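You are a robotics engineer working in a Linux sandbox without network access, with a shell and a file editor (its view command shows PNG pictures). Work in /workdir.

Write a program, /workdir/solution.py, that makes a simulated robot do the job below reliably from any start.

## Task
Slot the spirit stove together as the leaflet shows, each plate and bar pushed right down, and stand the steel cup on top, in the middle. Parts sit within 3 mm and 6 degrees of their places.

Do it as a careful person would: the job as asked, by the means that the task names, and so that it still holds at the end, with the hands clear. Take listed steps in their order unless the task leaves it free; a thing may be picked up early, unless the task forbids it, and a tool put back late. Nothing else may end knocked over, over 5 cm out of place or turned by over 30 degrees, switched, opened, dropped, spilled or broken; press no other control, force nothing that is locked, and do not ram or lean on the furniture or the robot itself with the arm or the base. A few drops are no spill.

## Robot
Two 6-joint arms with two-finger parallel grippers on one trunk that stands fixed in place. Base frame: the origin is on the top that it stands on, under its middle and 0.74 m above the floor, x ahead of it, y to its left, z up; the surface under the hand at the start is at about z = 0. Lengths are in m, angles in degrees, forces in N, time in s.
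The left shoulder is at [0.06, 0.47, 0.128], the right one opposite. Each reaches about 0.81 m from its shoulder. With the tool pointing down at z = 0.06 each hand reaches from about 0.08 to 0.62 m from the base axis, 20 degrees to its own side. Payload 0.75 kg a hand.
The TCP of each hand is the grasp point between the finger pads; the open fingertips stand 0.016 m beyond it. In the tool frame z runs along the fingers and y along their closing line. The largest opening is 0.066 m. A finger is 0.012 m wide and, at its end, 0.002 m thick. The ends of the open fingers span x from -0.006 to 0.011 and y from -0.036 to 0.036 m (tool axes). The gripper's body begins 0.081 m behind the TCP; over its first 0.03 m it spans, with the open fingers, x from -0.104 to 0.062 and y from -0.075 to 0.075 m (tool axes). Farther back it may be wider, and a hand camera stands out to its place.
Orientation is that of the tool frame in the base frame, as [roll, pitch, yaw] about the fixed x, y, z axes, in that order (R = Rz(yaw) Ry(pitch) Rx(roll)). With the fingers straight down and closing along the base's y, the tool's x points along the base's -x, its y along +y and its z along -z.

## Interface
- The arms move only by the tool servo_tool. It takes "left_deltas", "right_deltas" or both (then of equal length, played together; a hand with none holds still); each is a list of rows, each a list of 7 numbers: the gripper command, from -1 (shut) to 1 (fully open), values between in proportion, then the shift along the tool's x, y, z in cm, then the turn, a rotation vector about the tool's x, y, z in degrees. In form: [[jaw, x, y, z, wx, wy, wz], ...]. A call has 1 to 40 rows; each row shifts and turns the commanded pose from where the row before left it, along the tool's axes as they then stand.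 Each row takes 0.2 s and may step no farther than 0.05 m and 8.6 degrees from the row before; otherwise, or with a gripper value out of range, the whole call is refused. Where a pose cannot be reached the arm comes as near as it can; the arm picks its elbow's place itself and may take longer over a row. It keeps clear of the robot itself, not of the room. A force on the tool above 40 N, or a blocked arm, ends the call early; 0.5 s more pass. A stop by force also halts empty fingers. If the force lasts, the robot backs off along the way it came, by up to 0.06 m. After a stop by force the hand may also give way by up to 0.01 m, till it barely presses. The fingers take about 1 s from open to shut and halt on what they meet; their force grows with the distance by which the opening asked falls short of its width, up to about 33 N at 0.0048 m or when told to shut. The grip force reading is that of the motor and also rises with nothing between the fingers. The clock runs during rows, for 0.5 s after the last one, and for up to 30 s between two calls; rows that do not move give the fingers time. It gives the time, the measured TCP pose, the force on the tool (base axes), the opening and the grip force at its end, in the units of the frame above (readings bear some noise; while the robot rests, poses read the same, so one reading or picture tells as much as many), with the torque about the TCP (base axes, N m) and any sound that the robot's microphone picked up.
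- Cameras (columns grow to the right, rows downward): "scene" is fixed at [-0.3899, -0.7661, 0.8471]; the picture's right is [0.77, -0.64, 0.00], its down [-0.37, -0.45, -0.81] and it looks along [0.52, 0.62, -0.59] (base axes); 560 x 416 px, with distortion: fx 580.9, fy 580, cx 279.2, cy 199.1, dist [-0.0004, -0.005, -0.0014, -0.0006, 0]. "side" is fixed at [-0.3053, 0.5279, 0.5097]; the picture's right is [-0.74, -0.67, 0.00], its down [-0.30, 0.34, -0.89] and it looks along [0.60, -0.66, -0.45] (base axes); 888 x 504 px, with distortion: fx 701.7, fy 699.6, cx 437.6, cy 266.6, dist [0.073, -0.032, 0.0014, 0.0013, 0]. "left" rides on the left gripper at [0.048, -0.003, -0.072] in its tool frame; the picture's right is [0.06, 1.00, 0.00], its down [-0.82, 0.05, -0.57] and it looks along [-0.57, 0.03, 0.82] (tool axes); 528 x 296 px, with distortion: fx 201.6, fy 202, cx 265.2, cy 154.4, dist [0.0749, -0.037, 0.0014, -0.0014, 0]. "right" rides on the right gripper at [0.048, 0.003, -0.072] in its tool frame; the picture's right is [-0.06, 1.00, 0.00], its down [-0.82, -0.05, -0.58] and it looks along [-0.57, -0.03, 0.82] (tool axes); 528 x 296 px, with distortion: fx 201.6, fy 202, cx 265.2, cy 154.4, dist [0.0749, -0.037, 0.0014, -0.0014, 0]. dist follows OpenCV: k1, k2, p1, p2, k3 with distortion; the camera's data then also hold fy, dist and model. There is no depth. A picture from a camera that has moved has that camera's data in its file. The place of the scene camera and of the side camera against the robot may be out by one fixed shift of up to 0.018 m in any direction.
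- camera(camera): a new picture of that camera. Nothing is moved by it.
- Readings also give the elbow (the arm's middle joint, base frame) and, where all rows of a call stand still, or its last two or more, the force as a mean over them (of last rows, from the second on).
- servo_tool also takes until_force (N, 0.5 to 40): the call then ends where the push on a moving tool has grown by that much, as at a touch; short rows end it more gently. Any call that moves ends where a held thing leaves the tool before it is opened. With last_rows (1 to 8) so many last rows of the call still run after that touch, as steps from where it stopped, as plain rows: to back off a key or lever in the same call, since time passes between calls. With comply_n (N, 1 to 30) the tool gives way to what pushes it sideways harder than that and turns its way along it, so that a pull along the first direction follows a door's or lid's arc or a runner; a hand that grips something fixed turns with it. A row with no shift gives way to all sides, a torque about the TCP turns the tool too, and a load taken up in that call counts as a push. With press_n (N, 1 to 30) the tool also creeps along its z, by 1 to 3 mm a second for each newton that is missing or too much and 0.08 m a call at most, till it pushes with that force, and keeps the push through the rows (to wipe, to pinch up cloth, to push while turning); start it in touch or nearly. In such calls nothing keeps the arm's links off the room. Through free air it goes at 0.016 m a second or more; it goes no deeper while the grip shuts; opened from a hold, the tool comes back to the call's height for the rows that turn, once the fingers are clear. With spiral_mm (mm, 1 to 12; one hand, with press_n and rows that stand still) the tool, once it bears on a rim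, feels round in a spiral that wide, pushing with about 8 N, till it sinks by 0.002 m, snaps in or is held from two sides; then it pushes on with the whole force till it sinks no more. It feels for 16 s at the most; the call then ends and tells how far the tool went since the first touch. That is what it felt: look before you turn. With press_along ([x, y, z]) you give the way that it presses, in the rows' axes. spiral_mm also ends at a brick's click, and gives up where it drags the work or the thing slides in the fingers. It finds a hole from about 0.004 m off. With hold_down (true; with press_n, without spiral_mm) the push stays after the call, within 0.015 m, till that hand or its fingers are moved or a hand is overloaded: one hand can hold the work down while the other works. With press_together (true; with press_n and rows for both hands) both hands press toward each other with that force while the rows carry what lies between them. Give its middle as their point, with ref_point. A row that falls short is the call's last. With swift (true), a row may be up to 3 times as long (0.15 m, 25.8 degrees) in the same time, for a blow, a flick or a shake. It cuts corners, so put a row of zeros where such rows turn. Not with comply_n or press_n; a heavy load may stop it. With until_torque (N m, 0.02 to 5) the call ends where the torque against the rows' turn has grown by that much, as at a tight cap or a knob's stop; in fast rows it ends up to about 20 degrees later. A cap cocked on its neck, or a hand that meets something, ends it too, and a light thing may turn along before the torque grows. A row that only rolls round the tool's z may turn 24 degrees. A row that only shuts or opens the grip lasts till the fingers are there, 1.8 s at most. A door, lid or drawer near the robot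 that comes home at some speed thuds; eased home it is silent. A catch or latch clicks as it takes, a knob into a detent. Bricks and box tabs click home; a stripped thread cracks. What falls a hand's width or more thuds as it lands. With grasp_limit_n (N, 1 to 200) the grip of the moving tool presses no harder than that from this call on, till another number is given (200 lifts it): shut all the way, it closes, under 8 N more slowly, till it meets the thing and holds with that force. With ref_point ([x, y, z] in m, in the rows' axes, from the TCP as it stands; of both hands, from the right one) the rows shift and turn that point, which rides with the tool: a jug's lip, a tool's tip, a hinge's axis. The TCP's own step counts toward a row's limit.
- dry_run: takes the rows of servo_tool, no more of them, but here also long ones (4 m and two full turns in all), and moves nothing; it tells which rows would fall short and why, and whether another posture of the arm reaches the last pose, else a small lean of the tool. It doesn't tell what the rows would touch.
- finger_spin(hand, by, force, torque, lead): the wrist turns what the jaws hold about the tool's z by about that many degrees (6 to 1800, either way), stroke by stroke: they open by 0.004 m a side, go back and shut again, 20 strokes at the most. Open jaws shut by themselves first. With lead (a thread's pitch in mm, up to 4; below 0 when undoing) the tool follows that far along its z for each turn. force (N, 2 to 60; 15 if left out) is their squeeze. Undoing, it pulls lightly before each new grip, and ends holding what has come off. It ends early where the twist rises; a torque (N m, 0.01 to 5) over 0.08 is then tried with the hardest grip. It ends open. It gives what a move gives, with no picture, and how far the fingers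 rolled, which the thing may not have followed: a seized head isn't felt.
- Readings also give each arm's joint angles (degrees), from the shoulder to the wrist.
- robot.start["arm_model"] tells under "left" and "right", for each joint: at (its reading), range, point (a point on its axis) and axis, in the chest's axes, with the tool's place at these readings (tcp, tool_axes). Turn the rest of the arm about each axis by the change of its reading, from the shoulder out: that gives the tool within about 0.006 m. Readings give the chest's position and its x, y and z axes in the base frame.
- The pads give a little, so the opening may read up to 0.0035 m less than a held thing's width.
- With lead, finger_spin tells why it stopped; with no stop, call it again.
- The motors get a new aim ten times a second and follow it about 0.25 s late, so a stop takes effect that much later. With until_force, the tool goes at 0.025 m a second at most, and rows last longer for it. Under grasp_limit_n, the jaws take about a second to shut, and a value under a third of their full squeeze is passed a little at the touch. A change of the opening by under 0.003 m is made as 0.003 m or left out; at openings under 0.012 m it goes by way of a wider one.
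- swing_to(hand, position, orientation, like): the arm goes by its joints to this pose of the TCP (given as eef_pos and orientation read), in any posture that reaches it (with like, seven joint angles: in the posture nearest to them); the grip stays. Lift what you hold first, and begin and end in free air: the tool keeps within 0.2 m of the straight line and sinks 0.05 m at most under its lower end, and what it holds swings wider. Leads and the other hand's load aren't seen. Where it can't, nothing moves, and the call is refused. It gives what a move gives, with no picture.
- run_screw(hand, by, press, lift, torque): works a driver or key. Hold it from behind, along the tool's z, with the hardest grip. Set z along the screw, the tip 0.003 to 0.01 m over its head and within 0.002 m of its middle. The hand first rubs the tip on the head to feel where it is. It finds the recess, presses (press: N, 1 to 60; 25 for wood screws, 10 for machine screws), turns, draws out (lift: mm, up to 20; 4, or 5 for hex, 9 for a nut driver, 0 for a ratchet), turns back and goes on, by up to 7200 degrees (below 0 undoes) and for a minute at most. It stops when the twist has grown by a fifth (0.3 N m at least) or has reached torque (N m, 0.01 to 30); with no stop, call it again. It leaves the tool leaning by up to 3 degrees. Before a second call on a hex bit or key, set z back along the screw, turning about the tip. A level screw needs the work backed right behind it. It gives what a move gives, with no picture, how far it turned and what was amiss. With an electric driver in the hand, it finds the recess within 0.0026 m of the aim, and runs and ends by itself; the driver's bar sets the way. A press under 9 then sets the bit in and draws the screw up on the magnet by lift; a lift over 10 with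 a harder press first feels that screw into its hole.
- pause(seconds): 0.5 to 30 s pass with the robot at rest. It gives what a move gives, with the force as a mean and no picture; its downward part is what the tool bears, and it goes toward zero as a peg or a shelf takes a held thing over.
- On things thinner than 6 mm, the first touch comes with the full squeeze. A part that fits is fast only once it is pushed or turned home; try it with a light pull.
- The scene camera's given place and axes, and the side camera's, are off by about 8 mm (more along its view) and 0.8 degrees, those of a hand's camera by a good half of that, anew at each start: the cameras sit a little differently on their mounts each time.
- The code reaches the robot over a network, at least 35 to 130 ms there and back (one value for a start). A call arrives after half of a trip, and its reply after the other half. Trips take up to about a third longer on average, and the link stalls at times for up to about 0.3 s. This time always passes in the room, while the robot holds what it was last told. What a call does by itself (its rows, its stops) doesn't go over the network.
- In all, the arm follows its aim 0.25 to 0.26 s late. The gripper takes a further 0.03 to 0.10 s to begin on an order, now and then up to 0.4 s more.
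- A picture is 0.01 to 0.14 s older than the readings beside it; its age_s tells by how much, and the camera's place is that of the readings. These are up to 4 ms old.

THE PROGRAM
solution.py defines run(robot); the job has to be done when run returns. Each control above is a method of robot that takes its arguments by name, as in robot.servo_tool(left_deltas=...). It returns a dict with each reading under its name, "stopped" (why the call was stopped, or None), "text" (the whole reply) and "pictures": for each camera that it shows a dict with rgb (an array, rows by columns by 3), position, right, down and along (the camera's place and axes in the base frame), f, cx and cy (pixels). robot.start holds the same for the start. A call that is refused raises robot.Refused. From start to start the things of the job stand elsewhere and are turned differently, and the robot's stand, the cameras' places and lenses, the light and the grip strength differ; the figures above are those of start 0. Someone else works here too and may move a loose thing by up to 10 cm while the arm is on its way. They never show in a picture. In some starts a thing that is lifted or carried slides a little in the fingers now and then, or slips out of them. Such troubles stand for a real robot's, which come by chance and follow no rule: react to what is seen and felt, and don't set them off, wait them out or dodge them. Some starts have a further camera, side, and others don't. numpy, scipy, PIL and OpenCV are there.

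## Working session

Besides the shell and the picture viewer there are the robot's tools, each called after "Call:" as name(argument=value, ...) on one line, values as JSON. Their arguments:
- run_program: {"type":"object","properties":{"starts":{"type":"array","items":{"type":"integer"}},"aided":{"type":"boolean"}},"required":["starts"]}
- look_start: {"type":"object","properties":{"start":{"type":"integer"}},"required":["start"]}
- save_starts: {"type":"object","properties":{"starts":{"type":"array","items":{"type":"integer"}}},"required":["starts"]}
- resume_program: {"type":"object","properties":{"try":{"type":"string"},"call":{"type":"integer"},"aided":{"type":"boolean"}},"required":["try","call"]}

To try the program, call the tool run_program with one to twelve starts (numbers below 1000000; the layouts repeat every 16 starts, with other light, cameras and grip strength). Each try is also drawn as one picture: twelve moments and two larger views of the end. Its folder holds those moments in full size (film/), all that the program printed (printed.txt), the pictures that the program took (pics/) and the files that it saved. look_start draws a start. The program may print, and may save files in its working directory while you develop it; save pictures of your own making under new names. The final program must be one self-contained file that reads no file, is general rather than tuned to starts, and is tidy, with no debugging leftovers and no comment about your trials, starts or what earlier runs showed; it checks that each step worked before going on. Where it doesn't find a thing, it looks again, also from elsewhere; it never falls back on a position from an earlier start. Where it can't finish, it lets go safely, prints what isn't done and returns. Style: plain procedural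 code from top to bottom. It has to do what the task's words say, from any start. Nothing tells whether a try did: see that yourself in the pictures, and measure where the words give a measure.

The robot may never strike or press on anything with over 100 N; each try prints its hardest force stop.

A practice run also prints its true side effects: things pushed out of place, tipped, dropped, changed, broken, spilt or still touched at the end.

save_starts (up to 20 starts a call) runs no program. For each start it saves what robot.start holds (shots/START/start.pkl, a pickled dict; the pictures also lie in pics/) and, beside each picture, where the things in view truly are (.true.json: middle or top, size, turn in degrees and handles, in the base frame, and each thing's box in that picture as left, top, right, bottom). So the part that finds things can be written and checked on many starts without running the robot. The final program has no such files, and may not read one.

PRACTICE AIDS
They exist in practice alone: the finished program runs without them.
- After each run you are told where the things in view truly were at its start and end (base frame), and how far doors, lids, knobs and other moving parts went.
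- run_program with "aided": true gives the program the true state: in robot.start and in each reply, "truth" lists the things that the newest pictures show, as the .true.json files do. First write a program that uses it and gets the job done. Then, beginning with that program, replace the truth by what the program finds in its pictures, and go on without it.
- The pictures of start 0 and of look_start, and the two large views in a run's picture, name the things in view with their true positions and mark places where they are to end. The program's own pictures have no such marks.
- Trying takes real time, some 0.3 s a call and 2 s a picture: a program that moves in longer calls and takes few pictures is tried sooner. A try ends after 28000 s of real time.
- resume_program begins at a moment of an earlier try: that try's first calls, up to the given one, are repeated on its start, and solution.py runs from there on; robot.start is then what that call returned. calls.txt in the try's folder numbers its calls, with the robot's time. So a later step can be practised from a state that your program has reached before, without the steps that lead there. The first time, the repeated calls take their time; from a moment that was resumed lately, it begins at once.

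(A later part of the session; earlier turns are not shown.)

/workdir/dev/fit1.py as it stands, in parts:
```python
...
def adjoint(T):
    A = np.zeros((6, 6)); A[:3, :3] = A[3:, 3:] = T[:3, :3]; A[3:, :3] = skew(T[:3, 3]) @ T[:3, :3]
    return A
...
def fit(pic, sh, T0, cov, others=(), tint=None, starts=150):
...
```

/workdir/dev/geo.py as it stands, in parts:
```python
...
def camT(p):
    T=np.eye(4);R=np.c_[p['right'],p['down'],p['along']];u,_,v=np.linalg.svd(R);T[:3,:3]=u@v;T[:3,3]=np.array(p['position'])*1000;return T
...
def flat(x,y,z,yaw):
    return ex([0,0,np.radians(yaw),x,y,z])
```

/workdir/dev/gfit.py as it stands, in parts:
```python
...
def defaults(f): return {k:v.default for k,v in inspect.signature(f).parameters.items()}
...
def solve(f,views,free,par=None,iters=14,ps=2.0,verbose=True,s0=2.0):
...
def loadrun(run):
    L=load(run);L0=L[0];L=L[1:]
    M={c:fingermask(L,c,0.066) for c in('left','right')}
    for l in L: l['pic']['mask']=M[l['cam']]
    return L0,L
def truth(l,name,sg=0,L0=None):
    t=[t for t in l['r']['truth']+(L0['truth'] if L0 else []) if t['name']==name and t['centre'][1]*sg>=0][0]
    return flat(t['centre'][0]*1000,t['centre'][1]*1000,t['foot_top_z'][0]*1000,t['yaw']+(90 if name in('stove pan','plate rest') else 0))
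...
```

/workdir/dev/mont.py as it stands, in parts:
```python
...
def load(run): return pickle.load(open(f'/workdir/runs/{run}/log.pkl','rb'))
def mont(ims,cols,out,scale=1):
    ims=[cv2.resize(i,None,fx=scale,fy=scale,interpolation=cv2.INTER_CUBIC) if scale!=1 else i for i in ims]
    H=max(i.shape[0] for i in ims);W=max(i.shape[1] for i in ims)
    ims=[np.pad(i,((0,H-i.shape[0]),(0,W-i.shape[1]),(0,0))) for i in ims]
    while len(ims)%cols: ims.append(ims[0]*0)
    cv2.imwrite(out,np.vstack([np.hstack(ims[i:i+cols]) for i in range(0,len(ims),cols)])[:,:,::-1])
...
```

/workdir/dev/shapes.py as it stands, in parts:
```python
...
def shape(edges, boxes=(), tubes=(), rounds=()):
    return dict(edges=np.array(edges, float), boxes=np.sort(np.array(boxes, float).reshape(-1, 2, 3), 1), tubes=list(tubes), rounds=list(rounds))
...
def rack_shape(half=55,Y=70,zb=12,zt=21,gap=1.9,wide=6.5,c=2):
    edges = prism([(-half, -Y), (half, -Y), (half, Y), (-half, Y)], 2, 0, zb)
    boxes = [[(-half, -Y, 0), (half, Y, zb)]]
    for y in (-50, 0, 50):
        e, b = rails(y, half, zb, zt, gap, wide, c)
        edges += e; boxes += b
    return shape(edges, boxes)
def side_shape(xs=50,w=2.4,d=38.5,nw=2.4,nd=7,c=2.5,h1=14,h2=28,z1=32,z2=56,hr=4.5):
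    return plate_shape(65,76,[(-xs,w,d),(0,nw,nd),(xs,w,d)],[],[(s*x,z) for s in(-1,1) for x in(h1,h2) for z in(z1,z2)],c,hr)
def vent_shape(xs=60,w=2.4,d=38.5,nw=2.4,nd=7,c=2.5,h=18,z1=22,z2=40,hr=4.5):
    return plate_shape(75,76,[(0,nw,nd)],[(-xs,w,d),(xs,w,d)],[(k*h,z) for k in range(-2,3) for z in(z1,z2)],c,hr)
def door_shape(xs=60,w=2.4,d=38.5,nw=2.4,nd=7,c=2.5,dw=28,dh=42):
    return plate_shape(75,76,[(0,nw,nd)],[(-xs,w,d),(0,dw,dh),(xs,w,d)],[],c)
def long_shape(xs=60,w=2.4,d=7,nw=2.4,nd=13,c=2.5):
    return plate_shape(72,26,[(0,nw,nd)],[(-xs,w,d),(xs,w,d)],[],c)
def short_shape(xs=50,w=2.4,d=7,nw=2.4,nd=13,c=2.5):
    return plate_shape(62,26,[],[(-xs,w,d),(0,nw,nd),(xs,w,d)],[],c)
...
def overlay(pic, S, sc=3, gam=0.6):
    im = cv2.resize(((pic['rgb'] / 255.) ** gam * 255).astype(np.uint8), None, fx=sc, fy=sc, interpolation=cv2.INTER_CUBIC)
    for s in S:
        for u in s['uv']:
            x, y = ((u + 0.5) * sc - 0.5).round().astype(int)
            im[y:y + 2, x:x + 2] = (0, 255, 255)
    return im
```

```bash
cd /workdir/dev && cat gfit.py fit1.py kin.py base0.py base1.py mont.py
```

```text
from shapes import *
from mont import *
import inspect
def defaults(f): return {k:v.default for k,v in inspect.signature(f).parameters.items()}
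def jac(pic,s):
    C=s['C'];G=np.stack([((proj(pic,C+e*0.05)-proj(pic,C-e*0.05))*s['n']).sum(1)*10 for e in np.eye(3)],1)
    return np.c_[np.cross(C,G),G]      # twist in the camera frame
def coarse(pic,sh,T,sr=0.035,st=4,others=(),seed=0):
    rng=np.random.default_rng(seed)
    for rnd,(reach,k) in enumerate(((20,1),(8,0.3))):
        s=sample(pic,sh,T,others,4);J=jac(pic,s);d,g=profiles(pic,s,reach)
        g=g*g/(g*g+0.5**2);c=s['C'].mean(0)
        A=np.diag([sr]*3+[st]*3)*k
        B=np.eye(6);B[3:,:3]=np.cross(np.eye(3),c)   # turn about the object's middle
        L=np.c_[A,B@np.diag([sr*.5]*3+[0]*3)*k];mu=np.zeros(12);Cv=np.eye(12)
        for it in range(10):
            X=rng.multivariate_normal(mu,Cv,1500);o=(X@L.T)@J.T
            sp=max(0.01,np.median(o.std(0))*0.5)
            gs=cv2.GaussianBlur(g,(0,1),sp*2)
            sc=gs[np.arange(len(J)),np.clip(((o-d[0])*2).round().astype(int),0,len(d)-1)]@s['len']
            el=X[np.argsort(-sc)[:80]];mu=el.mean(0);Cv=np.cov(el.T)*1.2+1e-6*np.eye(12)
        T=ex(L@mu)@T
    return T
def solve(f,views,free,par=None,iters=14,ps=2.0,verbose=True,s0=2.0):
    par=dict(defaults(f),**(par or {}));p0=dict(par)
    for it in range(iters):
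        sig=max(0.7,s0*0.8**it);sh=f(**par);n=len(free);H=np.zeros((n+6*len(views),)*2);b=np.zeros(len(H));rms=[]
        shs=[f(**dict(par,**{k:par[k]+0.01})) for k in free]
        for i,v in enumerate(views):
            pic,T=v['pic'],v['T'];s=sample(pic,sh,T,v.get('others',()));v['s']=s
            r,w=match(pic,s,5,sig);w=w*s['len']/3
            J=jac(pic,s);Js=[]
            eye=inv(T)[:3,3]
            for s2 in shs:
                e=view_edges(s2,eye);P=e[s['k'],0]+s['t'][:,None]*(e[s['k'],1]-e[s['k'],0])
                Js.append(((proj(pic,ap(T,P))-s['uv'])*s['n']).sum(1)*100)
            J=np.column_stack(Js+[J]);idx=np.r_[np.arange(n),n+6*i+np.arange(6)].astype(int)
            H[np.ix_(idx,idx)]+=(J*w[:,None]).T@J;b[idx]+=J.T@(w*r);rms.append((np.sqrt((w*r*r).sum()/w.sum()),w.sum()/(s['len'].sum()/3)))
        H+=np.diag([1/ps**2]*n+[300,300,300,.02,.02,.02]*len(views));b[:n]+=np.array([p0[k]-par[k] for k in free])/ps**2
        x=np.linalg.solve(H,b)
        for j,k in enumerate(free): par[k]+=x[j]
        for i,v in enumerate(views): v['T']=ex(x[n+6*i:n+6*i+6])@v['T']
    if verbose: print(f.__name__,{k:round(float(par[k]),2) for k in free},'\n  rms/fit',np.array(rms).T)
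    return par
def fingermask(L,cam,w):
    ims=[l['pic']['rgb'].max(2) for l in L if l['cam']==cam and abs(l['last'][cam+'_width']-w)<0.002]
    m=np.percentile(ims,92,axis=0);m=cv2.GaussianBlur(m,(0,0),1)
    m=m<0.55*np.median(m[:60,200:330])
    return cv2.dilate(m.astype(np.uint8),np.ones((9,9)))>0

def loadrun(run):
    L=load(run);L0=L[0];L=L[1:]
    M={c:fingermask(L,c,0.066) for c in('left','right')}
    for l in L: l['pic']['mask']=M[l['cam']]
    return L0,L
def truth(l,name,sg=0,L0=None):
    t=[t for t in l['r']['truth']+(L0['truth'] if L0 else []) if t['name']==name and t['centre'][1]*sg>=0][0]
    return flat(t['centre'][0]*1000,t['centre'][1]*1000,t['foot_top_z'][0]*1000,t['yaw']+(90 if name in('stove pan','plate rest') else 0))
def score(pic,sh,T,others=()):
    s=sample(pic,sh,T,others);r,w=match(pic,s,3,0.7);return (w*s['len']).sum()/max(1,s['len'].sum())
def best(f,par,pic,T0,others=(),n=3):
    out=[]
    for k in range(n):
        v=dict(pic=pic,T=coarse(pic,f(**par),T0,others=others,seed=k),others=others);solve(f,[v],[],par,iters=7,verbose=False,s0=1.5)
        out.append((score(pic,f(**par),v['T'],others),k,v))
    return max(out)[2]
from gfit import *
def skew(v):
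    return np.array([[0, -v[2], v[1]], [v[2], 0, -v[0]], [-v[1], v[0], 0]])
def adjoint(T):
    A = np.zeros((6, 6)); A[:3, :3] = A[3:, 3:] = T[:3, :3]; A[3:, :3] = skew(T[:3, 3]) @ T[:3, :3]
    return A
def candidates(pic, sh, T, s, reach, tint):
    if 'img' not in pic:
        pic['img'] = cv2.GaussianBlur(pic['rgb'].astype(np.float32), (0, 0), 0.5)
    d = np.arange(-reach - 1.5, reach + 1.6, 0.5)
    base = s['uv'][:, None] + d[None, :, None] * s['n'][:, None]
    side = s['n'][:, None, ::-1] * (1, -1)
    prof = sum(cv2.remap(pic['img'], (base + o * side).astype(np.float32), None, cv2.INTER_CUBIC, borderMode=cv2.BORDER_REPLICATE) for o in (-1, 0, 1)) / 3
    prof = np.maximum(prof, 0)
    g = np.linalg.norm(prof[:, 4:-2] - prof[:, 2:-4], axis=2)
    g = np.linalg.norm(prof[:, 2:] - prof[:, :-2], axis=2)
    a, b, c = g[:, 1:-3], g[:, 2:-2], g[:, 3:-1]
    peak = (b > a) & (b >= c)
    pos = d[3:-3] + 0.25 * (a - c) / np.minimum(a - 2 * b + c, -1e-6) * peak
    level = 4 * (prof[:, 3:-3].mean(2) + 4)
    w = peak * b * b / (b * b + 0.4 ** 2 * level)
    if tint is not None:
        eye = inv(T)[:3, 3]
        step = (s['n'] * s['C'][:, 2:] / pic['f'] * 1.0) @ T[:2, :3]
        inside = [hidden(sh, eye + (s['P'] + k * step - eye) * 3, eye) for k in (-1, 1)]
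        sign = inside[1].astype(float) - inside[0]
        ch = np.log(prof + 10) @ np.array(tint)
        jump = ch[:, 6:] - ch[:, :-6]
        w = w * np.where(sign[:, None] != 0, 0.1 + 1.4 * np.clip(jump * sign[:, None], 0, 1), 0.15 + 0.85 * np.exp(-(jump / 0.7) ** 2))
        s['sign'] = sign
    return d[3:-3], pos, w
def table(d, pos, w, sigma):
    """For every offset of a sample: the place and weight of the picture edge that it would take."""
    best, at = np.zeros_like(w), pos.copy()
    m = min(int(6 * sigma), len(d) - 1)
    for k in range(-m, m + 1):
        src, dst = slice(max(k, 0), len(d) + min(k, 0)), slice(max(-k, 0), len(d) + min(-k, 0))
        v = w[:, src] * np.exp(-0.5 * ((pos[:, src] - d[dst]) / sigma) ** 2)
        better = v > best[:, dst]
        best[:, dst] = np.where(better, v, best[:, dst])
        at[:, dst] = np.where(better, pos[:, src], at[:, dst])
    return at, best
def fit(pic, sh, T0, cov, others=(), tint=None, starts=150):
    rng = np.random.default_rng(0)
    e, U = np.linalg.eigh(cov)
    L = U * np.sqrt(np.maximum(e, 1e-12))
    x = np.zeros(6)
    for rnd in range(3):
        T = T0 @ ex(L @ x)
        s = sample(pic, sh, T, others, 4 if rnd < 2 else 3)
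        if len(s['uv']) < 8:
            return None
        J6 = jac(pic, s) @ adjoint(T)
        J = J6 @ L
        spread = np.median(np.linalg.norm(J, axis=1))
        if rnd == 0:
            X = np.r_[[x], rng.normal(size=(starts, 6)) * 1.2]
            reach = int(np.clip(3 * spread + 3, 6, 40))
            sigmas = [g for g in (6, 3.5) if g < spread] + [2, 1.2, 0.8]
        elif rnd == 1:
            C = inv(np.eye(6) + J.T @ J / len(J) * 6 / min(spread, 3) ** 2)
            X = np.r_[[x], rng.multivariate_normal(x, C, starts)]
            reach, sigmas = 8, [1.2, 0.8]
        else:
            X, reach, sigmas = x[None], 3, [0.8, 0.7]
        d, pos, w = candidates(pic, sh, T, s, reach, tint)
        i = np.arange(len(J))
        JJ = (J[:, :, None] * J[:, None]).reshape(-1, 36)
        for sigma in sigmas:
            at, wt = table(d, pos, w, sigma)
            wt = wt * s['len'][:, None] / 12
            wt[:, [0, -1]] = 0
            for it in range(4):
                k = np.clip((((X - x) @ J.T - d[0]) * 2 + 0.5).astype(int), 0, len(d) - 1)
                W = wt[i, k]
                if it == 3:
                    break
                v = (0.6 * sigma) ** -2
                X = np.linalg.solve((W @ JJ).reshape(-1, 6, 6) * v + np.eye(6), ((W * (at[i, k] + J @ x)) @ J * v)[..., None])[..., 0]
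            order = np.argsort(0.5 * (X ** 2).sum(1) - W.sum(1) / 0.36)
            X, W = X[order[:max(len(X) // 2, 1)]], W[order[0]]
        x = X[0]
    return dict(T=T0 @ ex(L @ x), info=(J6 * W[:, None]).T @ J6 / 0.42 ** 2, score=W.sum() * 12 / s['len'].sum(), length=s['len'].sum(), far=np.linalg.norm(x), s=s)
def rot(v):
    return Rot.from_rotvec(v).as_matrix()
def fk(h,q,M=None):
    m=(M or S['model'])[h]
    R=np.eye(3);t=np.array([0,0,0.128]);ax=[];pt=[]
    for i in (0,1,3,4,5,6):
        a=np.array(m['axis'][i]);a=a/np.linalg.norm(a);p=np.array(m['point'][i])
        ax.append(R@a);pt.append(R@p+t)
        Q=rot(a*np.radians(q[i]-m['at'][i]))
        t=t+R@(p-Q@p);R=R@Q
    p=R@np.array(m['tcp'])+t
    Rt=R@np.array(m['tool_axes']).T
    J=np.array([np.r_[np.cross(a,p-o),a] for a,o in zip(ax,pt)]).T
    return p,Rt,J
IDX=[0,1,3,4,5,6]
def ik(h,p,R,q,M=None):
    q=np.array(q,float);rng=np.array((M or S['model'])[h]['range'])
    for it in range(60):
        a,B,J=fk(h,q,M)
        e=np.r_[p-a,Rot.from_matrix(R@B.T).as_rotvec()]
        if np.linalg.norm(e)<1e-4:break
        d=J.T@np.linalg.solve(J@J.T+1e-4*np.eye(6),e)
        d*=min(1,0.3/np.abs(d).max())
        q[IDX]+=np.degrees(d)
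        q=np.clip(q,rng[:,0],rng[:,1])
    return q,np.linalg.norm(e)
import numpy as np, pickle, time
from scipy.spatial.transform import Rotation as Rot
np.set_printoptions(precision=4, suppress=True, linewidth=150)
LOG=[]
S={}
def pose(r,h):
    return np.array(r[h+'_eef_pos'],float), Rot.from_euler('xyz',r[h+'_orientation'],degrees=True).as_matrix()
def down(yaw,pitch=0,roll=0):
    # yaw 0: tool x along -x ; pitch>0 swings the fingers toward tool -x (forward)
    return Rot.from_euler('z',yaw,degrees=True).as_matrix()@np.diag([-1.,1,-1])@Rot.from_euler('yx',[-pitch,roll],degrees=True).as_matrix()
def rows_to(p0,R0,p1,R1,jaw,step=0.03,ang=7):
    rv=Rot.from_matrix(R0.T@R1).as_rotvec()
    n=max(1,int(np.ceil(max(np.linalg.norm(p1-p0)/step,np.degrees(np.linalg.norm(rv))/ang))))
    rows=[];R=R0
    for i in range(n):
        rows.append([jaw]+list(100*R.T@(p1-p0)/n)+list(np.degrees(rv)/n))
        R=R@Rot.from_rotvec(rv/n).as_matrix()
    return [[float(x) for x in r] for r in rows]
def init(robot):
    S['robot']=robot;S['r']=robot.start
    for h in('left','right'):
        S[h]=pose(robot.start,h);S[h+'jaw']=1.0
def strip(r):
    return {k:v for k,v in r.items() if k!='pictures'}
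def servo(h,rows,**kw):
    r=S['robot'].servo_tool(**{h+'_deltas':rows},**kw);S['r']=r
    return r
def go(h,p,R,jaw=None,step=0.03,ang=7,**kw):
    if jaw is not None:S[h+'jaw']=jaw
    p=np.array(p,float)
    rows=rows_to(*S[h],p,R,S[h+'jaw'],step,ang)
    for i in range(0,len(rows),40): r=servo(h,rows[i:i+40],**kw)
    S[h]=(p,R)
    pm,Rm=pose(r,h)
    print('go',h,p,'err mm',1000*(pm-p),'rot',np.degrees(Rot.from_matrix(Rm@R.T).as_rotvec()).round(1),'F',r[h+'_force'],'w',r[h+'_width'],r['stopped'],'t',r['time'],'pics',list(r.get('pictures',{})))
    return r
def snap(c,tag=''):
    r=S['robot'].camera(camera=c)
    LOG.append(dict(tag=tag,cam=c,pic=r['pictures'][c],r=strip(r),last=strip(S['r'])))
    return r
def save():
    pickle.dump(LOG,open('log.pkl','wb'))
def goc(h,p,R,jaw=None):
    q=S['r'][h+'_joint angles']
    p0,R0=S[h];p=np.array(p,float)
    rv=Rot.from_matrix(R0.T@R).as_rotvec()
    for s in np.linspace(0,1,8):
        q,e=ik(h,p0+(p-p0)*s,R0@rot(rv*s),q)
        if e>1e-3 or q[3]<16 or abs(q[6])>172 or q[5]>123:
            print('SKIP',h,p,q,e);return False
    go(h,p,R,jaw);return True
def view(h,target,yaw,elev,dist,tag):
    # camera looks at target through the free upper middle of its picture; elev = angle of the ray from vertical
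    R=down(yaw,elev-18)
    ray=R@np.array([-np.sin(np.radians(18)),0,np.cos(np.radians(18))])
    c=np.array(target)-ray*dist
    p=c-R@np.array([0.048,0,-0.072])
    if goc(h,p,R): snap(h,tag)
import pickle,sys,cv2,numpy as np
def load(run): return pickle.load(open(f'/workdir/runs/{run}/log.pkl','rb'))
def mont(ims,cols,out,scale=1):
    ims=[cv2.resize(i,None,fx=scale,fy=scale,interpolation=cv2.INTER_CUBIC) if scale!=1 else i for i in ims]
    H=max(i.shape[0] for i in ims);W=max(i.shape[1] for i in ims)
    ims=[np.pad(i,((0,H-i.shape[0]),(0,W-i.shape[1]),(0,0))) for i in ims]
    while len(ims)%cols: ims.append(ims[0]*0)
    cv2.imwrite(out,np.vstack([np.hstack(ims[i:i+cols]) for i in range(0,len(ims),cols)])[:,:,::-1])
if __name__=='__main__':
    L=load(sys.argv[1]);sel=sys.argv[2].split(',')
    ims=[]
    for i,l in enumerate(L):
        if l['tag'] in sel or str(i) in sel:
            im=np.ascontiguousarray(l['pic']['rgb'][::-1,::-1]) if len(sys.argv)>5 else l['pic']['rgb'].copy()
            cv2.putText(im,f"{i} {l['tag']}",(2,12),0,0.45,(0,255,255),1);ims.append(im)
    mont(ims,int(sys.argv[3]),'/workdir/v/a.png',float(sys.argv[4]))
```

```bash
cd /workdir/dev && cat e5.py k1.py k3.py k4.py; ls -la ../v; python3 - <<'E'
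import pickle
s=pickle.load(open('/workdir/shots/0/start.pkl','rb'))
print(s.keys())
print(s['text'][:200] if 'text' in s else '')
for k,v in s['arm_model']['left'].items(): print(k,v)
print({k:(v if k!='rgb' else v.shape) for k,v in s['pictures']['left'].items()})
E
```

```text
def ok(h,p,R):
    q=S['r'][h+'_joint angles'];p0,R0=S[h];rv=Rot.from_matrix(R0.T@R).as_rotvec()
    for s in np.linspace(0,1,8):
        q,e=ik(h,p0+(p-p0)*s,R0@rot(rv*s),q)
        if e>1e-3 or q[3]<20 or abs(q[6])>168 or q[5]>120 or q[5]<15 or abs(q[4])>80: return False
    return True
def rview(h,target,rng,dmin,dmax,tag,zmin,emax=50):
    for k in range(200):
        yaw=rng.uniform(-130,130);elev=rng.uniform(-10,emax);dist=rng.uniform(dmin,dmax)
        R=down(yaw,elev-18,rng.uniform(-10,10))
        ray=R@np.array([-np.sin(np.radians(18)),0,np.cos(np.radians(18))])
        p=np.array(target)-ray*dist-R@np.array([0.048,0,-0.072])+np.r_[rng.normal(0,0.012,2),0]
        if p[2]>zmin and p[0]>0.17 and p[0]<0.47 and ok(h,p,R):
            go(h,p,R);snap(h,tag);return
def run(robot):
    init(robot);S['model']=robot.start['arm_model']
    T=robot.start['truth'];rng=np.random.default_rng(1)
    LOG.append(dict(tag='start',cam='',truth=T,model=S['model']))
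    C=lambda n,sg=0:[t for t in T if t['name']==n and t['centre'][1]*sg>=0][0]['centre']
    try:
        goc('right',[0.3,-0.35,0.25],down(0))
        for h,sg in (('left',1),('right',-1)):
            goc(h,[0.25,sg*0.1,0.2],down(0))
            for i in range(16): rview(h,C('stove pan'),rng,0.12,0.24,'pan',0.075,40)
            goc(h,[0.25,sg*0.15,0.2],down(0))
            for i in range(12): rview(h,C('plate rest',sg),rng,0.18,0.28,'rack',0.125)
            goc(h,[0.3,sg*0.2,0.2],down(0))
            for n in (('spirit burner','flame ring') if h=='left' else ('steel cup',)):
                goc(h,[0.35,sg*0.2,0.18],down(0))
                for i in range(5): rview(h,C(n),rng,0.12,0.2,n,0.11 if n=='steel cup' else 0.07,55)
                goc(h,[S[h][0][0],S[h][0][1],0.18],S[h][1])
            goc(h,[0.4,sg*0.3,0.2],down(0))
            for jaw in (1,0.5,0,-0.5,-1):
                go(h,*S[h],jaw);go(h,*S[h],jaw);snap(h,'jaw')
            go(h,[0.3,sg*0.35,0.25],down(0),1)
    finally:
        save()
from gfit import *
S={}
exec(open('kin.py').read())
par,V=pickle.load(open('panviews.pkl','rb'))
def axes(h,q,M):
    m=M[h];R=np.eye(3);t=np.array([0,0,0.128]);out=[]
    for i in (0,1,3,4,5,6):
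        a=np.array(m['axis'][i]);a=a/np.linalg.norm(a);p=np.array(m['point'][i])
        out.append((R@a,(R@p+t)*1000));Q=rot(a*np.radians(q[i]-m['at'][i]));t=t+R@(p-Q@p);R=R@Q
    return out
for run in('007_start5','007_start11'):
  for h in('left','right'):
    vs=[v for v in V if v['run']==run and v['l']['cam']==h and (v['W']==[u for u in V if u['run']==run][-1]['W']).all()]
    D=[]
    for v in vs:
        r=v['l']['last'];q=r[h+'_joint angles'];A=axes(h,q,v['model']);C=camT(v['pic']);tcp=np.array(r[h+'_eef_pos'])*1000
        # gravity torques: lumps at elbow, wrist, hand
        lumps=[(1,A[2][1],0.9),(2,A[3][1],0.6),(3,A[4][1],0.3),(5,A[4][1]*0.55+tcp*0.45,0.9)]
        tg=[sum(m*9.8*A[j][0]@np.cross((p-A[j][1])/1000,[0,0,-1]) for k,p,m in lumps if k>=j) for j in range(6)]
        F=np.array(r[h+'_force']);Tq=np.array(r[h+'_wrist_torque'])
        tf=[A[j][0]@(Tq+np.cross((tcp-A[j][1])/1000,F)) for j in range(6)]
        D.append((A,C,np.array(tg),np.array(tf),v))
    def res(x,use):
        out=[]
        for A,C,tg,tf,v in D:
            d=x[:6]+use[0]*x[15:21]*tg+use[1]*x[21:27]*np.tanh(tf/np.array([1,1,1,.1,.1,.02]))+use[2]*x[27:33]*np.tanh(tg/0.05)
            T=np.eye(4)
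            for (a,p),dj in zip(A,np.radians(d)):
                Q=np.eye(4);Q[:3,:3]=rot(a*dj);Q[:3,3]=p-Q[:3,:3]@p;T=T@Q
            T=T@C@ex(np.r_[np.radians(x[6:9]),x[9:12]])
            E=lg(inv(v['W']@flat(x[12],x[13],0,x[14]))@T@v['T']);out.append(E*([57.3]*3+[1]*3))
        return np.array(out)
    pr=np.array([2]*6+[.45]*3+[4]*3+[.4,.4,.4]+[.3,.3,.5,2,2,2]+[.5]*6+[.5]*6)
    print(run,h,len(vs),'raw',res(np.zeros(33),(0,0,0)).std(0))
    for use in((1,0,0),):
        o=least_squares(lambda x:np.r_[(res(x,use)/[.2,.2,.15,.4,.4,.4]).ravel(),x/pr],np.zeros(33),loss='soft_l1')
        x=o.x;print(' ',use,'rms',res(x,use).std(0),'off',x[:6].round(1),'mnt',x[6:12].round(1))
        if use==(1,1,1):print('     sag',x[15:21],'fr',x[21:27],'gb',x[27:33]);
    if run=='007_start11': print(np.c_[res(x,use),[inv(d[4]['T'])[:3,3] for d in D],[d[4]['l']['last'][h+'_joint angles'] for d in D]].round(1))
from fit1 import *
_,V=pickle.load(open('panviews.pkl','rb'))
par=defaults(pan_shape)
for rep in range(2):
  sh=pan_shape(**par)
  for v in V:
    pic=v['pic'];T0=inv(camT(pic))@v['W']
    A=adjoint(inv(T0));cov=A@np.diag([.02**2]*3+[4**2]*3)@A.T+np.diag([.02**2]*3+[3**2]*3)
    o=fit(pic,sh,T0,cov,tint=np.array([-1,0,1])/0.4)
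    v['T']=o['T']
  par=solve(pan_shape,V,[k for k in defaults(pan_shape) if k not in('yc','zt')],par,iters=12,s0=1.2)
pickle.dump((par,V),open('panviews.pkl','wb'))
from fit1 import *
par,V=pickle.load(open('panviews.pkl','rb'))
ims=[]
for i in (23,26):
    pic=V[i]['pic'];print(inv(V[i]['T'])[:3,3])
    a=overlay(pic,[],5,0.6);b=overlay(pic,[V[i]['s']],5,0.6)
    u=V[i]['s']['uv'];c=proj(pic,ap(V[i]['T'],np.array([[x,y,12.] for x in(-71,71) for y in(-81,81)])))
    c=[p for p in c if 40<p[0]<490 and 25<p[1]<170 and not pic['mask'][int(p[1]),int(p[0])]]
    print(c)
for v in V:
    pic=v['pic'];c=proj(pic,ap(v['T'],np.array([[x,y,12.] for x in(-71,71) for y in(-81,81)])));z=ap(v['T'],np.array([[x,y,12.] for x in(-71,71) for y in(-81,81)]))[:,2]
    for p,zz in zip(c,z):
        if 40<p[0]<490 and 25<p[1]<170 and not pic['mask'][int(p[1]),int(p[0])] and zz<125 and len(ims)<12:
            x,y=(p*7).astype(int);ims.append(overlay(pic,[],7,0.6)[y-170:y+170,x-200:x+200]);ims.append(overlay(pic,[v['s']],7,0.6)[y-170:y+170,x-200:x+200])
mont(ims,4,'/workdir/v/a.png')
total 14524
drwxr-xr-x 2 agent agent    4096 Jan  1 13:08 .
drwxr-xr-x 8 agent agent    4096 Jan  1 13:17 ..
-rw-r--r-- 1 agent agent  668433 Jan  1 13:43 a.png
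-rw-r--r-- 1 agent agent 2732576 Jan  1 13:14 b.png
-rw-r--r-- 1 agent agent 2845035 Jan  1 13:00 scene0.png
-rw-r--r-- 1 agent agent 2869331 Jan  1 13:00 scene1.png
-rw-r--r-- 1 agent agent 2876383 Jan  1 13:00 side0.png
-rw-r--r-- 1 agent agent 2858343 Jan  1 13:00 side1.png
dict_keys(['stopped', 'text', 'time', 'left_eef_pos', 'left_orientation', 'left_force', 'left_wrist_torque', 'left_width', 'left_gripper_force', 'left_joint angles', 'left_elbow', 'right_eef_pos', 'right_orientation', 'right_force', 'right_wrist_torque', 'right_width', 'right_gripper_force', 'right_joint angles', 'right_elbow', 'chest position', 'chest axes', 'pictures', 'arm_model'])
time: 0.0
left_eef_pos: [0.3444, 0.0813, 0.211]
left_orientation: [179.3, -0.5, 179.9]
left_force: [-0.4, 0.1, -0.4]
left_wrist_torque: [0.0, -0.04, 0.01]
left_width: 0.066
left_gripper_force: 0.0
lef
at [53.79, 26.56, 0.0, 55.57, 0.08, 98.74, 53.67]
range [[-175.0, 175.0], [-104.0, 70.0], [0.0, 0.0], [2.0, 178.0], [-175.0, 175.0], [-105.0, 126.0], [-175.0, 175.0]]
point [[0.06, 0.47, -0.048], [0.06, 0.47, 0.0], [0.06, 0.47, 0.0], [0.1707, 0.3188, 0.2417], [0.2878, 0.1589, 0.2691], [0.3463, 0.079, 0.2828], [0.3452, 0.0802, 0.1781]]
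axis [[0.0, 0.0, -1.0], [0.8068, 0.5908, 0.0], [0.0, 0.0, 0.0], [0.8068, 0.5908, 0.0], [-0.5852, 0.7992, -0.1369], [0.8069, 0.5906, -0.0014], [0.0101, -0.0114, 0.9999]]
slides [False, False, False, False, False, False, False]
tcp [0.3444, 0.0813, 0.0831]
tool_axes [[-1.0, 0.0014, 0.0093], [0.0015, 0.9999, 0.0114], [-0.0093, 0.0114, -0.9999]]
{'position': array([0.2964, 0.0778, 0.2822]), 'right': array([-0.0591,  0.9981,  0.0127]), 'down': array([0.8226, 0.0415, 0.5672]), 'along': array([ 0.5656,  0.0439, -0.8235]), 'f': 201.6, 'cx': 265.2, 'cy': 154.4, 'fy': 202.0, 'dist': array([ 0.0749, -0.037 ,  0.0014, -0.0014,  0.    ]), 'model': 'radial', 'age_s': 0.033, 'rgb': (296, 528, 3)}
```

View /workdir/start0/pics/000_side.png

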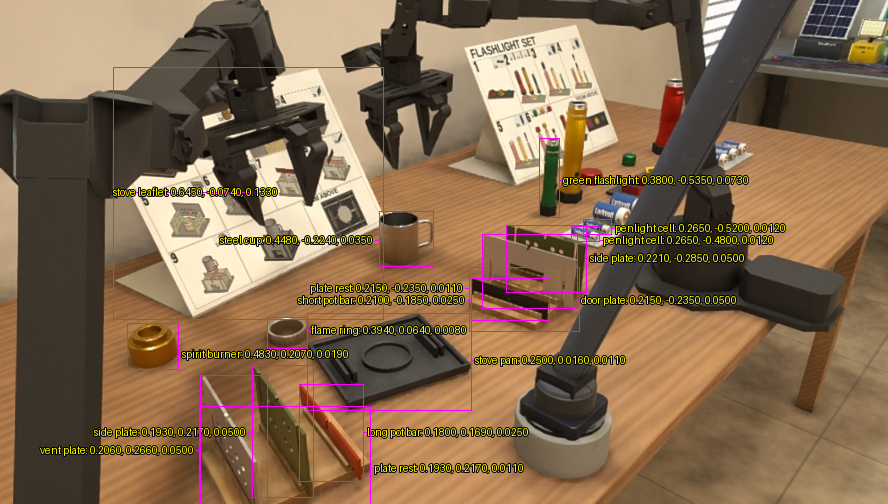

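```bash
cd /workdir && cat dev/k2.py dev/g3.py && python3 dev/mont.py 007_start5 rack 4 0.9 flip; python3 - <<'E'
import sys;sys.path.insert(0,'dev')
from mont import *
for r in ('007_start5','007_start11'):
    L=load(r)
    for t in L[0]['truth']: print(t['name'],t['centre'],t['size'],t['yaw'],t['foot_top_z'])
E
```

```text
from gfit import *
par,V=pickle.load(open('panviews.pkl','rb'))
sh=pan_shape(**par);ims=[]
for v in V[:16]:
    pic=v['pic'];E=lg(inv(v['W'])@camT(pic)@v['T'])*([57.3]*3+[1]*3)
    eye=inv(v['T'])[:3,3]
    sc=[]
    for a in(-3,-2,-1,0,1,2,3):
        u=dict(pic=pic,T=v['T']@ex([0,np.radians(a),0,0,0,0]));solve(pan_shape,[u],[],par,iters=8,verbose=False,s0=1)
        sc.append((np.degrees(lg(inv(v['T'])@u['T'])[1]),score(pic,sh,u['T'])))
    print(E.round(1),eye.round(),np.array(sc).T[0].round(1),np.array(sc).T[1],v['l']['last']['stopped'],pic['age_s'])
mont([overlay(v['pic'],[v['s']]) for v in (V[0],V[9])],1,'/workdir/v/a.png',0.8)
from gfit import *
par=dict(zf=6.5,zr=12.5,gap=1.8,c=2.1,ro=33,rc=30.8,ri=28.8,zs=13,zc=11)
V=[]
for run in('007_start5','007_start11'):
    L0,L=loadrun(run)
    print([ (i,truth(l,'stove pan',0,L0)[:2,3].round()) for i,l in enumerate(L) if i<3 or (truth(l,'stove pan',0,L0)!=truth(L[i-1],'stove pan',0,L0)).any()][:6])
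    for l in L:
        if l['tag']=='pan':
            W=truth(l,'stove pan');v=best(pan_shape,par,l['pic'],inv(camT(l['pic']))@W);v.update(W=W,run=run,l=l,model=L0['model']);V.append(v)
G=[v for v in V if score(v['pic'],pan_shape(**par),v['T'])>0.5];print(len(G),len(V))
par=solve(pan_shape,G,[k for k in defaults(pan_shape) if k not in('yc','zt')],par,iters=12,s0=1)
pickle.dump((par,V),open('panviews.pkl','wb'))
stove pan [0.202, 0.011, 0.011] [0.163, 0.142, 0.022] -83.0 [0.0, 0.022]
side plate [0.239, 0.225, 0.05] [0.13, 0.003, 0.076] 9.0 [0.012, 0.088]
side plate [0.28, -0.262, 0.05] [0.13, 0.003, 0.076] 1.0 [0.012, 0.088]
door plate [0.279, -0.212, 0.05] [0.15, 0.003, 0.076] 1.0 [0.012, 0.088]
vent plate [0.231, 0.275, 0.05] [0.15, 0.003, 0.076] 9.0 [0.012, 0.088]
long pot bar [0.247, 0.176, 0.025] [0.144, 0.003, 0.026] 9.0 [0.012, 0.038]
short pot bar [0.278, -0.162, 0.025] [0.124, 0.003, 0.026] 1.0 [0.012, 0.038]
spirit burner [0.451, 0.179, 0.019] [0.056, 0.056, 0.038] 166.0 [0.0, 0.038]
flame ring [0.368, 0.072, 0.008] [0.051, 0.051, 0.016] -159.0 [0.0, 0.016]
steel cup [0.424, -0.179, 0.035] [0.092, 0.064, 0.07] 65.0 [0.0, 0.07]
plate rest [0.279, -0.212, 0.011] [0.14, 0.11, 0.021] -89.0 [0.0, 0.021]
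plate rest [0.239, 0.225, 0.011] [0.14, 0.11, 0.021] -81.0 [0.0, 0.021]
stove leaflet [0.656, 0.093, 0.133] [0.42, 0.193, 0.265] -90.0 [0.0, 0.265]
penlight cell [0.265, -0.48, 0.012] [0.014, 0.014, 0.05] -90.0 [0.004, 0.02]
green flashlight [0.38, -0.535, 0.073] [0.03, 0.035, 0.147] -81.0 [0.0, 0.147]
penlight cell [0.265, -0.52, 0.012] [0.014, 0.014, 0.05] -90.0 [0.004, 0.02]
stove pan [0.268, 0.005, 0.011] [0.163, 0.142, 0.022] -131.0 [0.0, 0.022]
side plate [0.315, 0.213, 0.05] [0.13, 0.003, 0.076] 5.0 [0.012, 0.088]
side plate [0.326, -0.305, 0.05] [0.13, 0.003, 0.076] -8.0 [0.012, 0.088]
door plate [0.333, -0.255, 0.05] [0.15, 0.003, 0.076] -8.0 [0.012, 0.088]
vent plate [0.311, 0.262, 0.05] [0.15, 0.003, 0.076] 5.0 [0.012, 0.088]
long pot bar [0.319, 0.163, 0.025] [0.144, 0.003, 0.026] 5.0 [0.012, 0.038]
short pot bar [0.34, -0.206, 0.025] [0.124, 0.003, 0.026] -8.0 [0.012, 0.038]
spirit burner [0.47, 0.137, 0.019] [0.056, 0.056, 0.038] -112.0 [0.0, 0.038]
flame ring [0.484, -0.024, 0.008] [0.051, 0.051, 0.016] 65.0 [0.0, 0.016]
steel cup [0.469, -0.218, 0.035] [0.092, 0.064, 0.07] 109.0 [0.0, 0.07]
plate rest [0.315, 0.213, 0.011] [0.14, 0.11, 0.021] -85.0 [0.0, 0.021]
plate rest [0.333, -0.255, 0.011] [0.14, 0.11, 0.021] -98.0 [0.0, 0.021]
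stove leaflet [0.649, -0.011, 0.133] [0.42, 0.193, 0.265] -93.0 [0.0, 0.265]
penlight cell [0.265, -0.48, 0.012] [0.014, 0.014, 0.05] -90.0 [0.004, 0.02]
green flashlight [0.38, -0.535, 0.073] [0.03, 0.035, 0.147] -81.0 [0.0, 0.147]
penlight cell [0.265, -0.52, 0.012] [0.014, 0.014, 0.05] -90.0 [0.004, 0.02]
```

View /workdir/v/a.png

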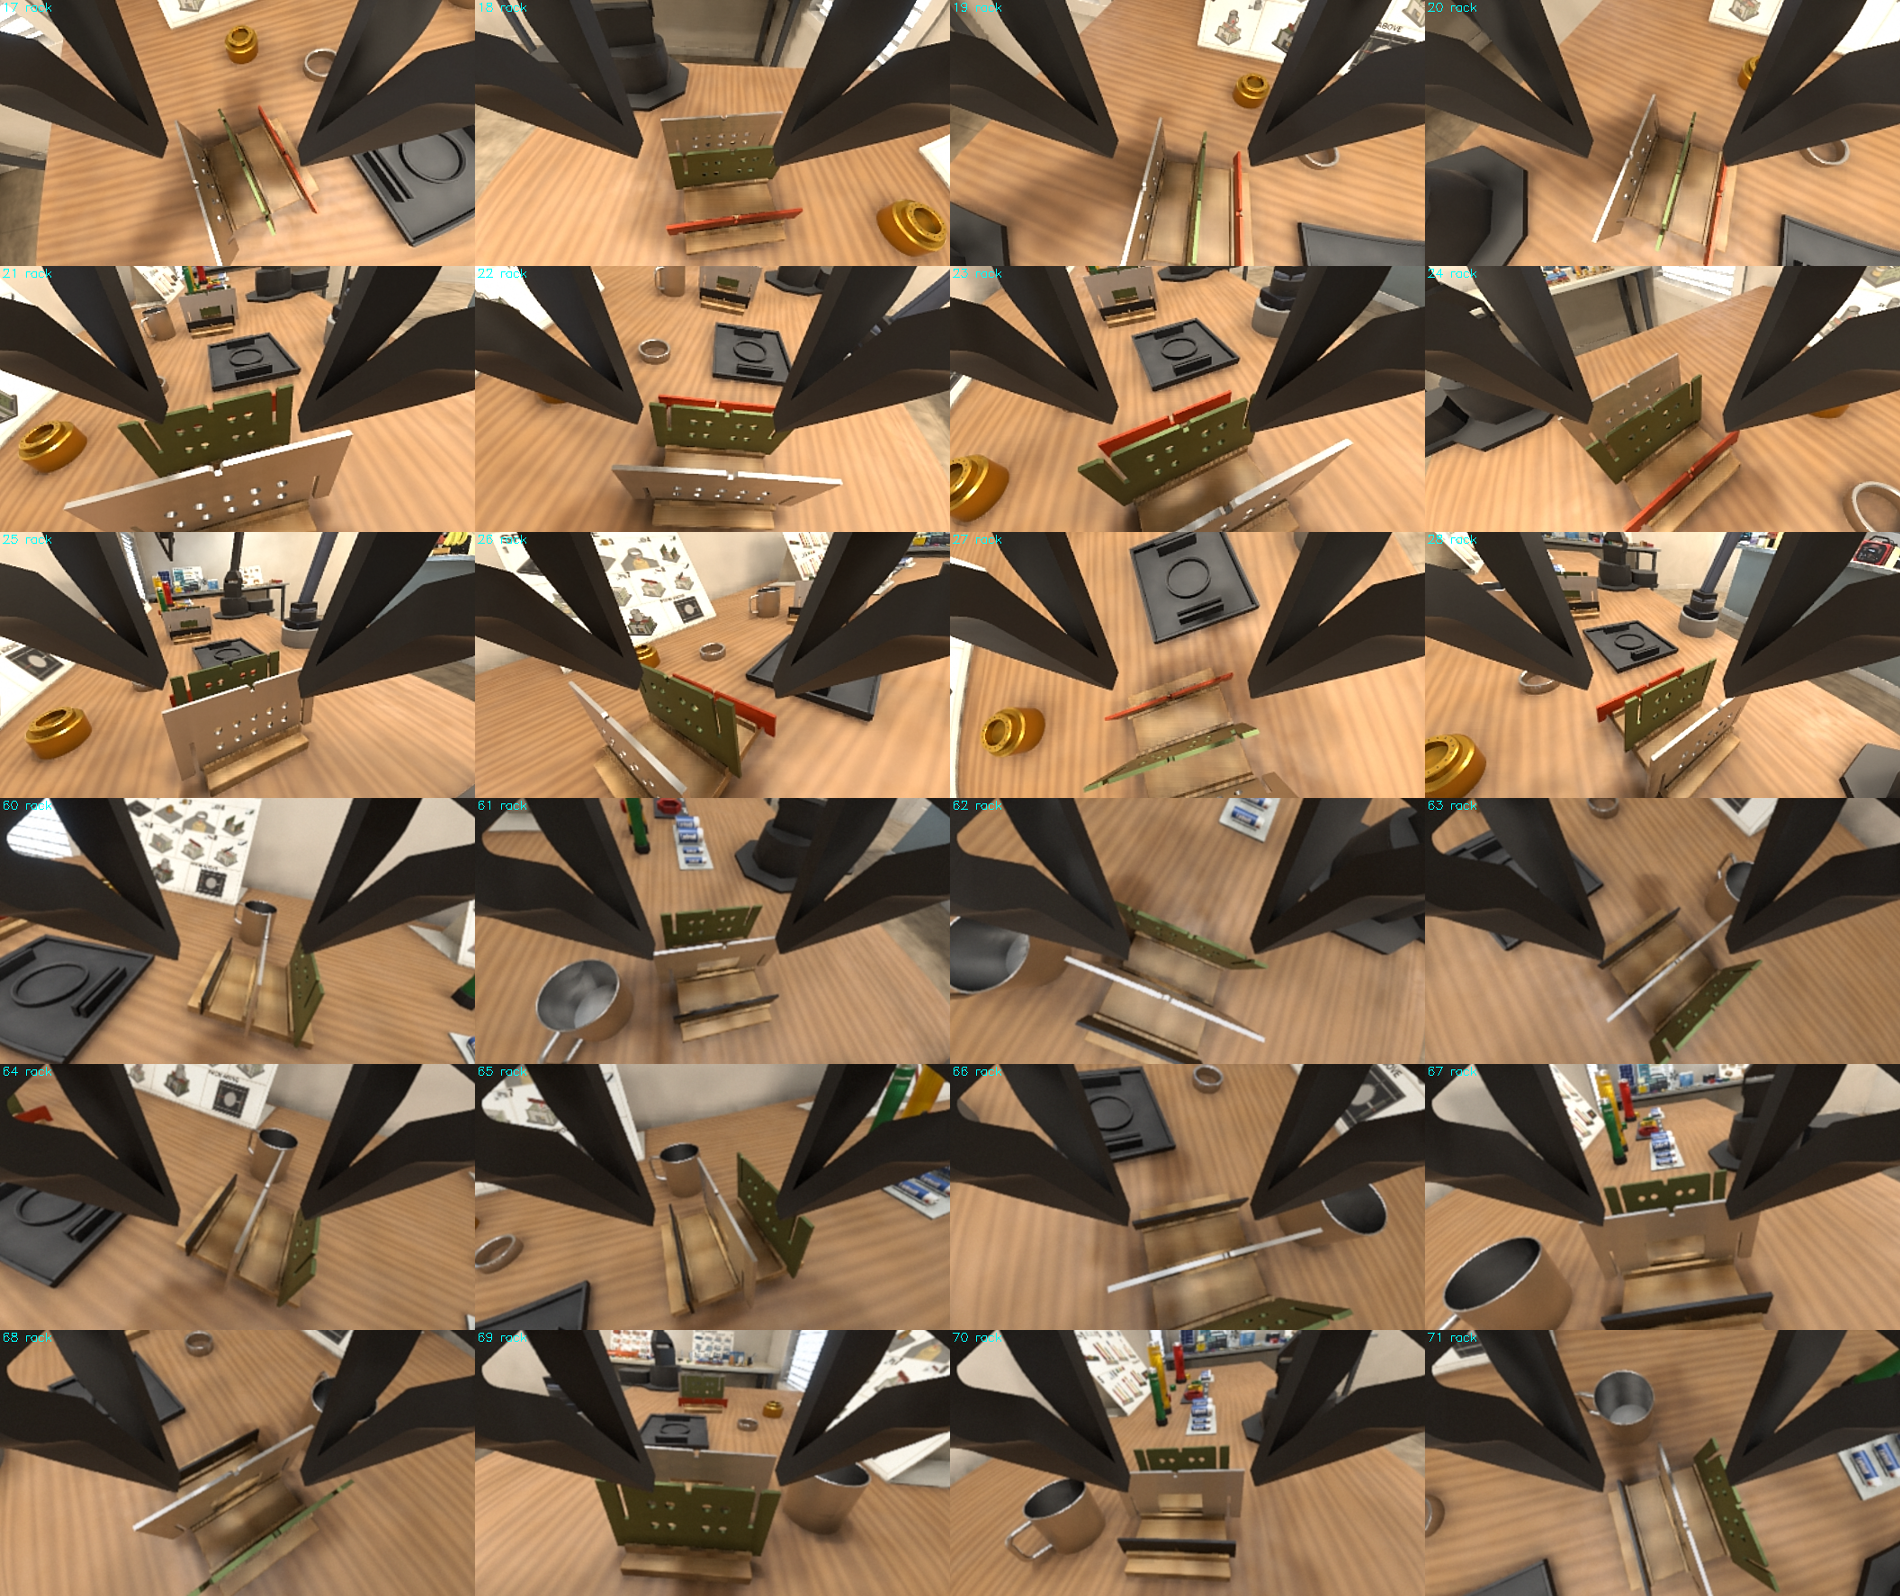

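```bash
cd /workdir/dev && export OMP_NUM_THREADS=1 OPENBLAS_NUM_THREADS=1 && cat > r1.py <<'E'
from fit1 import *
def join(*parts):
    E=[];B=[]
    for sh,T in parts:
        E.append(ap(T,sh['edges']));B.append(ap(T,sh['boxes']))
    return shape(np.concatenate(E),np.concatenate(B))
def lrack(half=55,Y=70,zb=12,zt=21,gap=1.9,wide=6.5,rc=2,xs=50,w=2.4,d=38.5,nw=2.4,nd=7,c=2.5,h1=14,h2=28,z1=32,z2=56,hr=4.5,vx=60,vw=2.4,vd=38.5,vnd=7,vh=18,vz1=22,vz2=40,vhr=4.5,lx=60,lw=2.4,ld=7,lnd=13):
    return join((rack_shape(half,Y,zb,zt,gap,wide,rc),np.eye(4)),(side_shape(xs,w,d,nw,nd,c,h1,h2,z1,z2,hr),flat(0,0,12,0)),(vent_shape(vx,vw,vd,nw,vnd,c,vh,vz1,vz2,vhr),flat(0,50,12,0)),(long_shape(lx,lw,ld,nw,lnd,c),flat(0,-50,12,0)))
def rrack(half=55,Y=70,zb=12,zt=21,gap=1.9,wide=6.5,rc=2,xs=50,w=2.4,d=38.5,nw=2.4,nd=7,c=2.5,h1=14,h2=28,z1=32,z2=56,hr=4.5,vx=60,vw=2.4,vd=38.5,vnd=7,dw=28,dh=42):
    return join((rack_shape(half,Y,zb,zt,gap,wide,rc),np.eye(4)),(side_shape(xs,w,d,nw,nd,c,h1,h2,z1,z2,hr),flat(0,-50,12,0)),(door_shape(vx,vw,vd,nw,vnd,c,dw,dh),flat(0,0,12,0)),(short_shape(),flat(0,50,12,0)))
if __name__=='__main__':
  import time
  for h,f,sg in(('left',lrack,1),('right',rrack,-1)):
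    V=[];sh=f()
    for run in('007_start5','007_start11'):
        L0,L=loadrun(run)
        for l in L:
            if l['tag']=='rack' and l['cam']==h:
                pic=l['pic'];W=truth(l,'plate rest',sg,L0);T0=inv(camT(pic))@W
                A=adjoint(inv(T0));cov=A@np.diag([.03**2]*3+[5**2]*3)@A.T+np.diag([.02**2]*3+[3**2]*3)
                t=time.time();o=fit(pic,sh,T0,cov,starts=400)
                V.append(dict(pic=pic,T=o['T'],W=W,run=run,l=l,score=o['score']));print('%.2f/%.1f'%(o['score'],o['far']),end=' ')
    print(time.time()-t)
    G=[v for v in V if v['score']>0.3]
    par=solve(f,G,[k for k in defaults(f)],None,iters=12,s0=1.3)
    mont([overlay(v['pic'],[v['s']],3)[:620,330:1250][::-1,::-1] for v in (G[1],G[7],G[10],G[-2])],2,f'/workdir/v/{h}.png')
E
python3 r1.py
```

```text
0.70/2.1 0.72/1.8 0.71/1.9 0.66/1.9 0.70/2.1 0.74/2.2 0.74/2.1 0.73/1.8 0.75/2.0 0.71/2.1 0.72/2.2 0.74/2.1 0.69/2.2 0.68/2.5 0.72/2.3 0.75/2.1 0.73/2.0 0.75/2.2 0.71/2.1 0.66/2.2 0.70/2.5 0.66/2.1 0.73/2.0 0.68/2.4 0.2867143154144287
lrack {'half': 54.58, 'Y': 69.63, 'zb': 11.54, 'zt': 20.91, 'gap': 1.52, 'wide': 6.73, 'rc': 2.23, 'xs': 50.02, 'w': 2.05, 'd': 38.81, 'nw': 1.98, 'nd': 7.26, 'c': 1.98, 'h1': 14.06, 'h2': 28.1, 'z1': 32.06, 'z2': 55.99, 'hr': 4.14, 'vx': 60.03, 'vw': 2.03, 'vd': 38.43, 'vnd': 7.14, 'vh': 18.01, 'vz1': 21.97, 'vz2': 39.86, 'vhr': 4.07, 'lx': 60.08, 'lw': 2.12, 'ld': 7.17, 'lnd': 13.98} 
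  rms/fit [[0.35 0.34 0.36 0.39 0.3  0.33 0.3  0.31 0.32 0.33 0.31 0.33 0.34 0.36 0.3  0.28 0.35 0.27 0.33 0.37 0.35 0.34 0.31 0.34]
 [0.75 0.76 0.77 0.72 0.8  0.78 0.81 0.78 0.8  0.76 0.78 0.77 0.74 0.73 0.79 0.8  0.75 0.81 0.76 0.71 0.73 0.72 0.77 0.73]]
0.62/1.0 0.60/0.9 0.63/0.7 0.62/0.6 0.60/0.9 0.60/1.0 0.74/0.9 0.65/0.9 0.68/0.8 0.64/1.0 0.73/1.0 0.65/0.7 0.74/1.6 0.65/1.4 0.67/1.4 0.68/1.4 0.64/1.3 0.66/1.3 0.72/1.4 0.70/1.4 0.65/1.4 0.63/1.4 0.70/1.3 0.66/1.5 0.23086190223693848
rrack {'half': 54.66, 'Y': 69.71, 'zb': 11.3, 'zt': 20.59, 'gap': 1.68, 'wide': 6.72, 'rc': 1.89, 'xs': 49.97, 'w': 2.12, 'd': 38.9, 'nw': 1.99, 'nd': 7.08, 'c': 2.01, 'h1': 14.02, 'h2': 28.01, 'z1': 32.15, 'z2': 56.17, 'hr': 4.04, 'vx': 60.07, 'vw': 2.06, 'vd': 38.59, 'vnd': 7.14, 'dw': 28.0, 'dh': 41.8} 
  rms/fit [[0.38 0.44 0.39 0.44 0.39 0.38 0.29 0.35 0.34 0.38 0.37 0.39 0.31 0.33 0.33 0.35 0.36 0.36 0.35 0.32 0.38 0.39 0.32 0.36]
 [0.66 0.64 0.68 0.66 0.64 0.66 0.8  0.72 0.74 0.7  0.76 0.69 0.77 0.7  0.73 0.74 0.68 0.7  0.75 0.74 0.69 0.69 0.76 0.71]]
```

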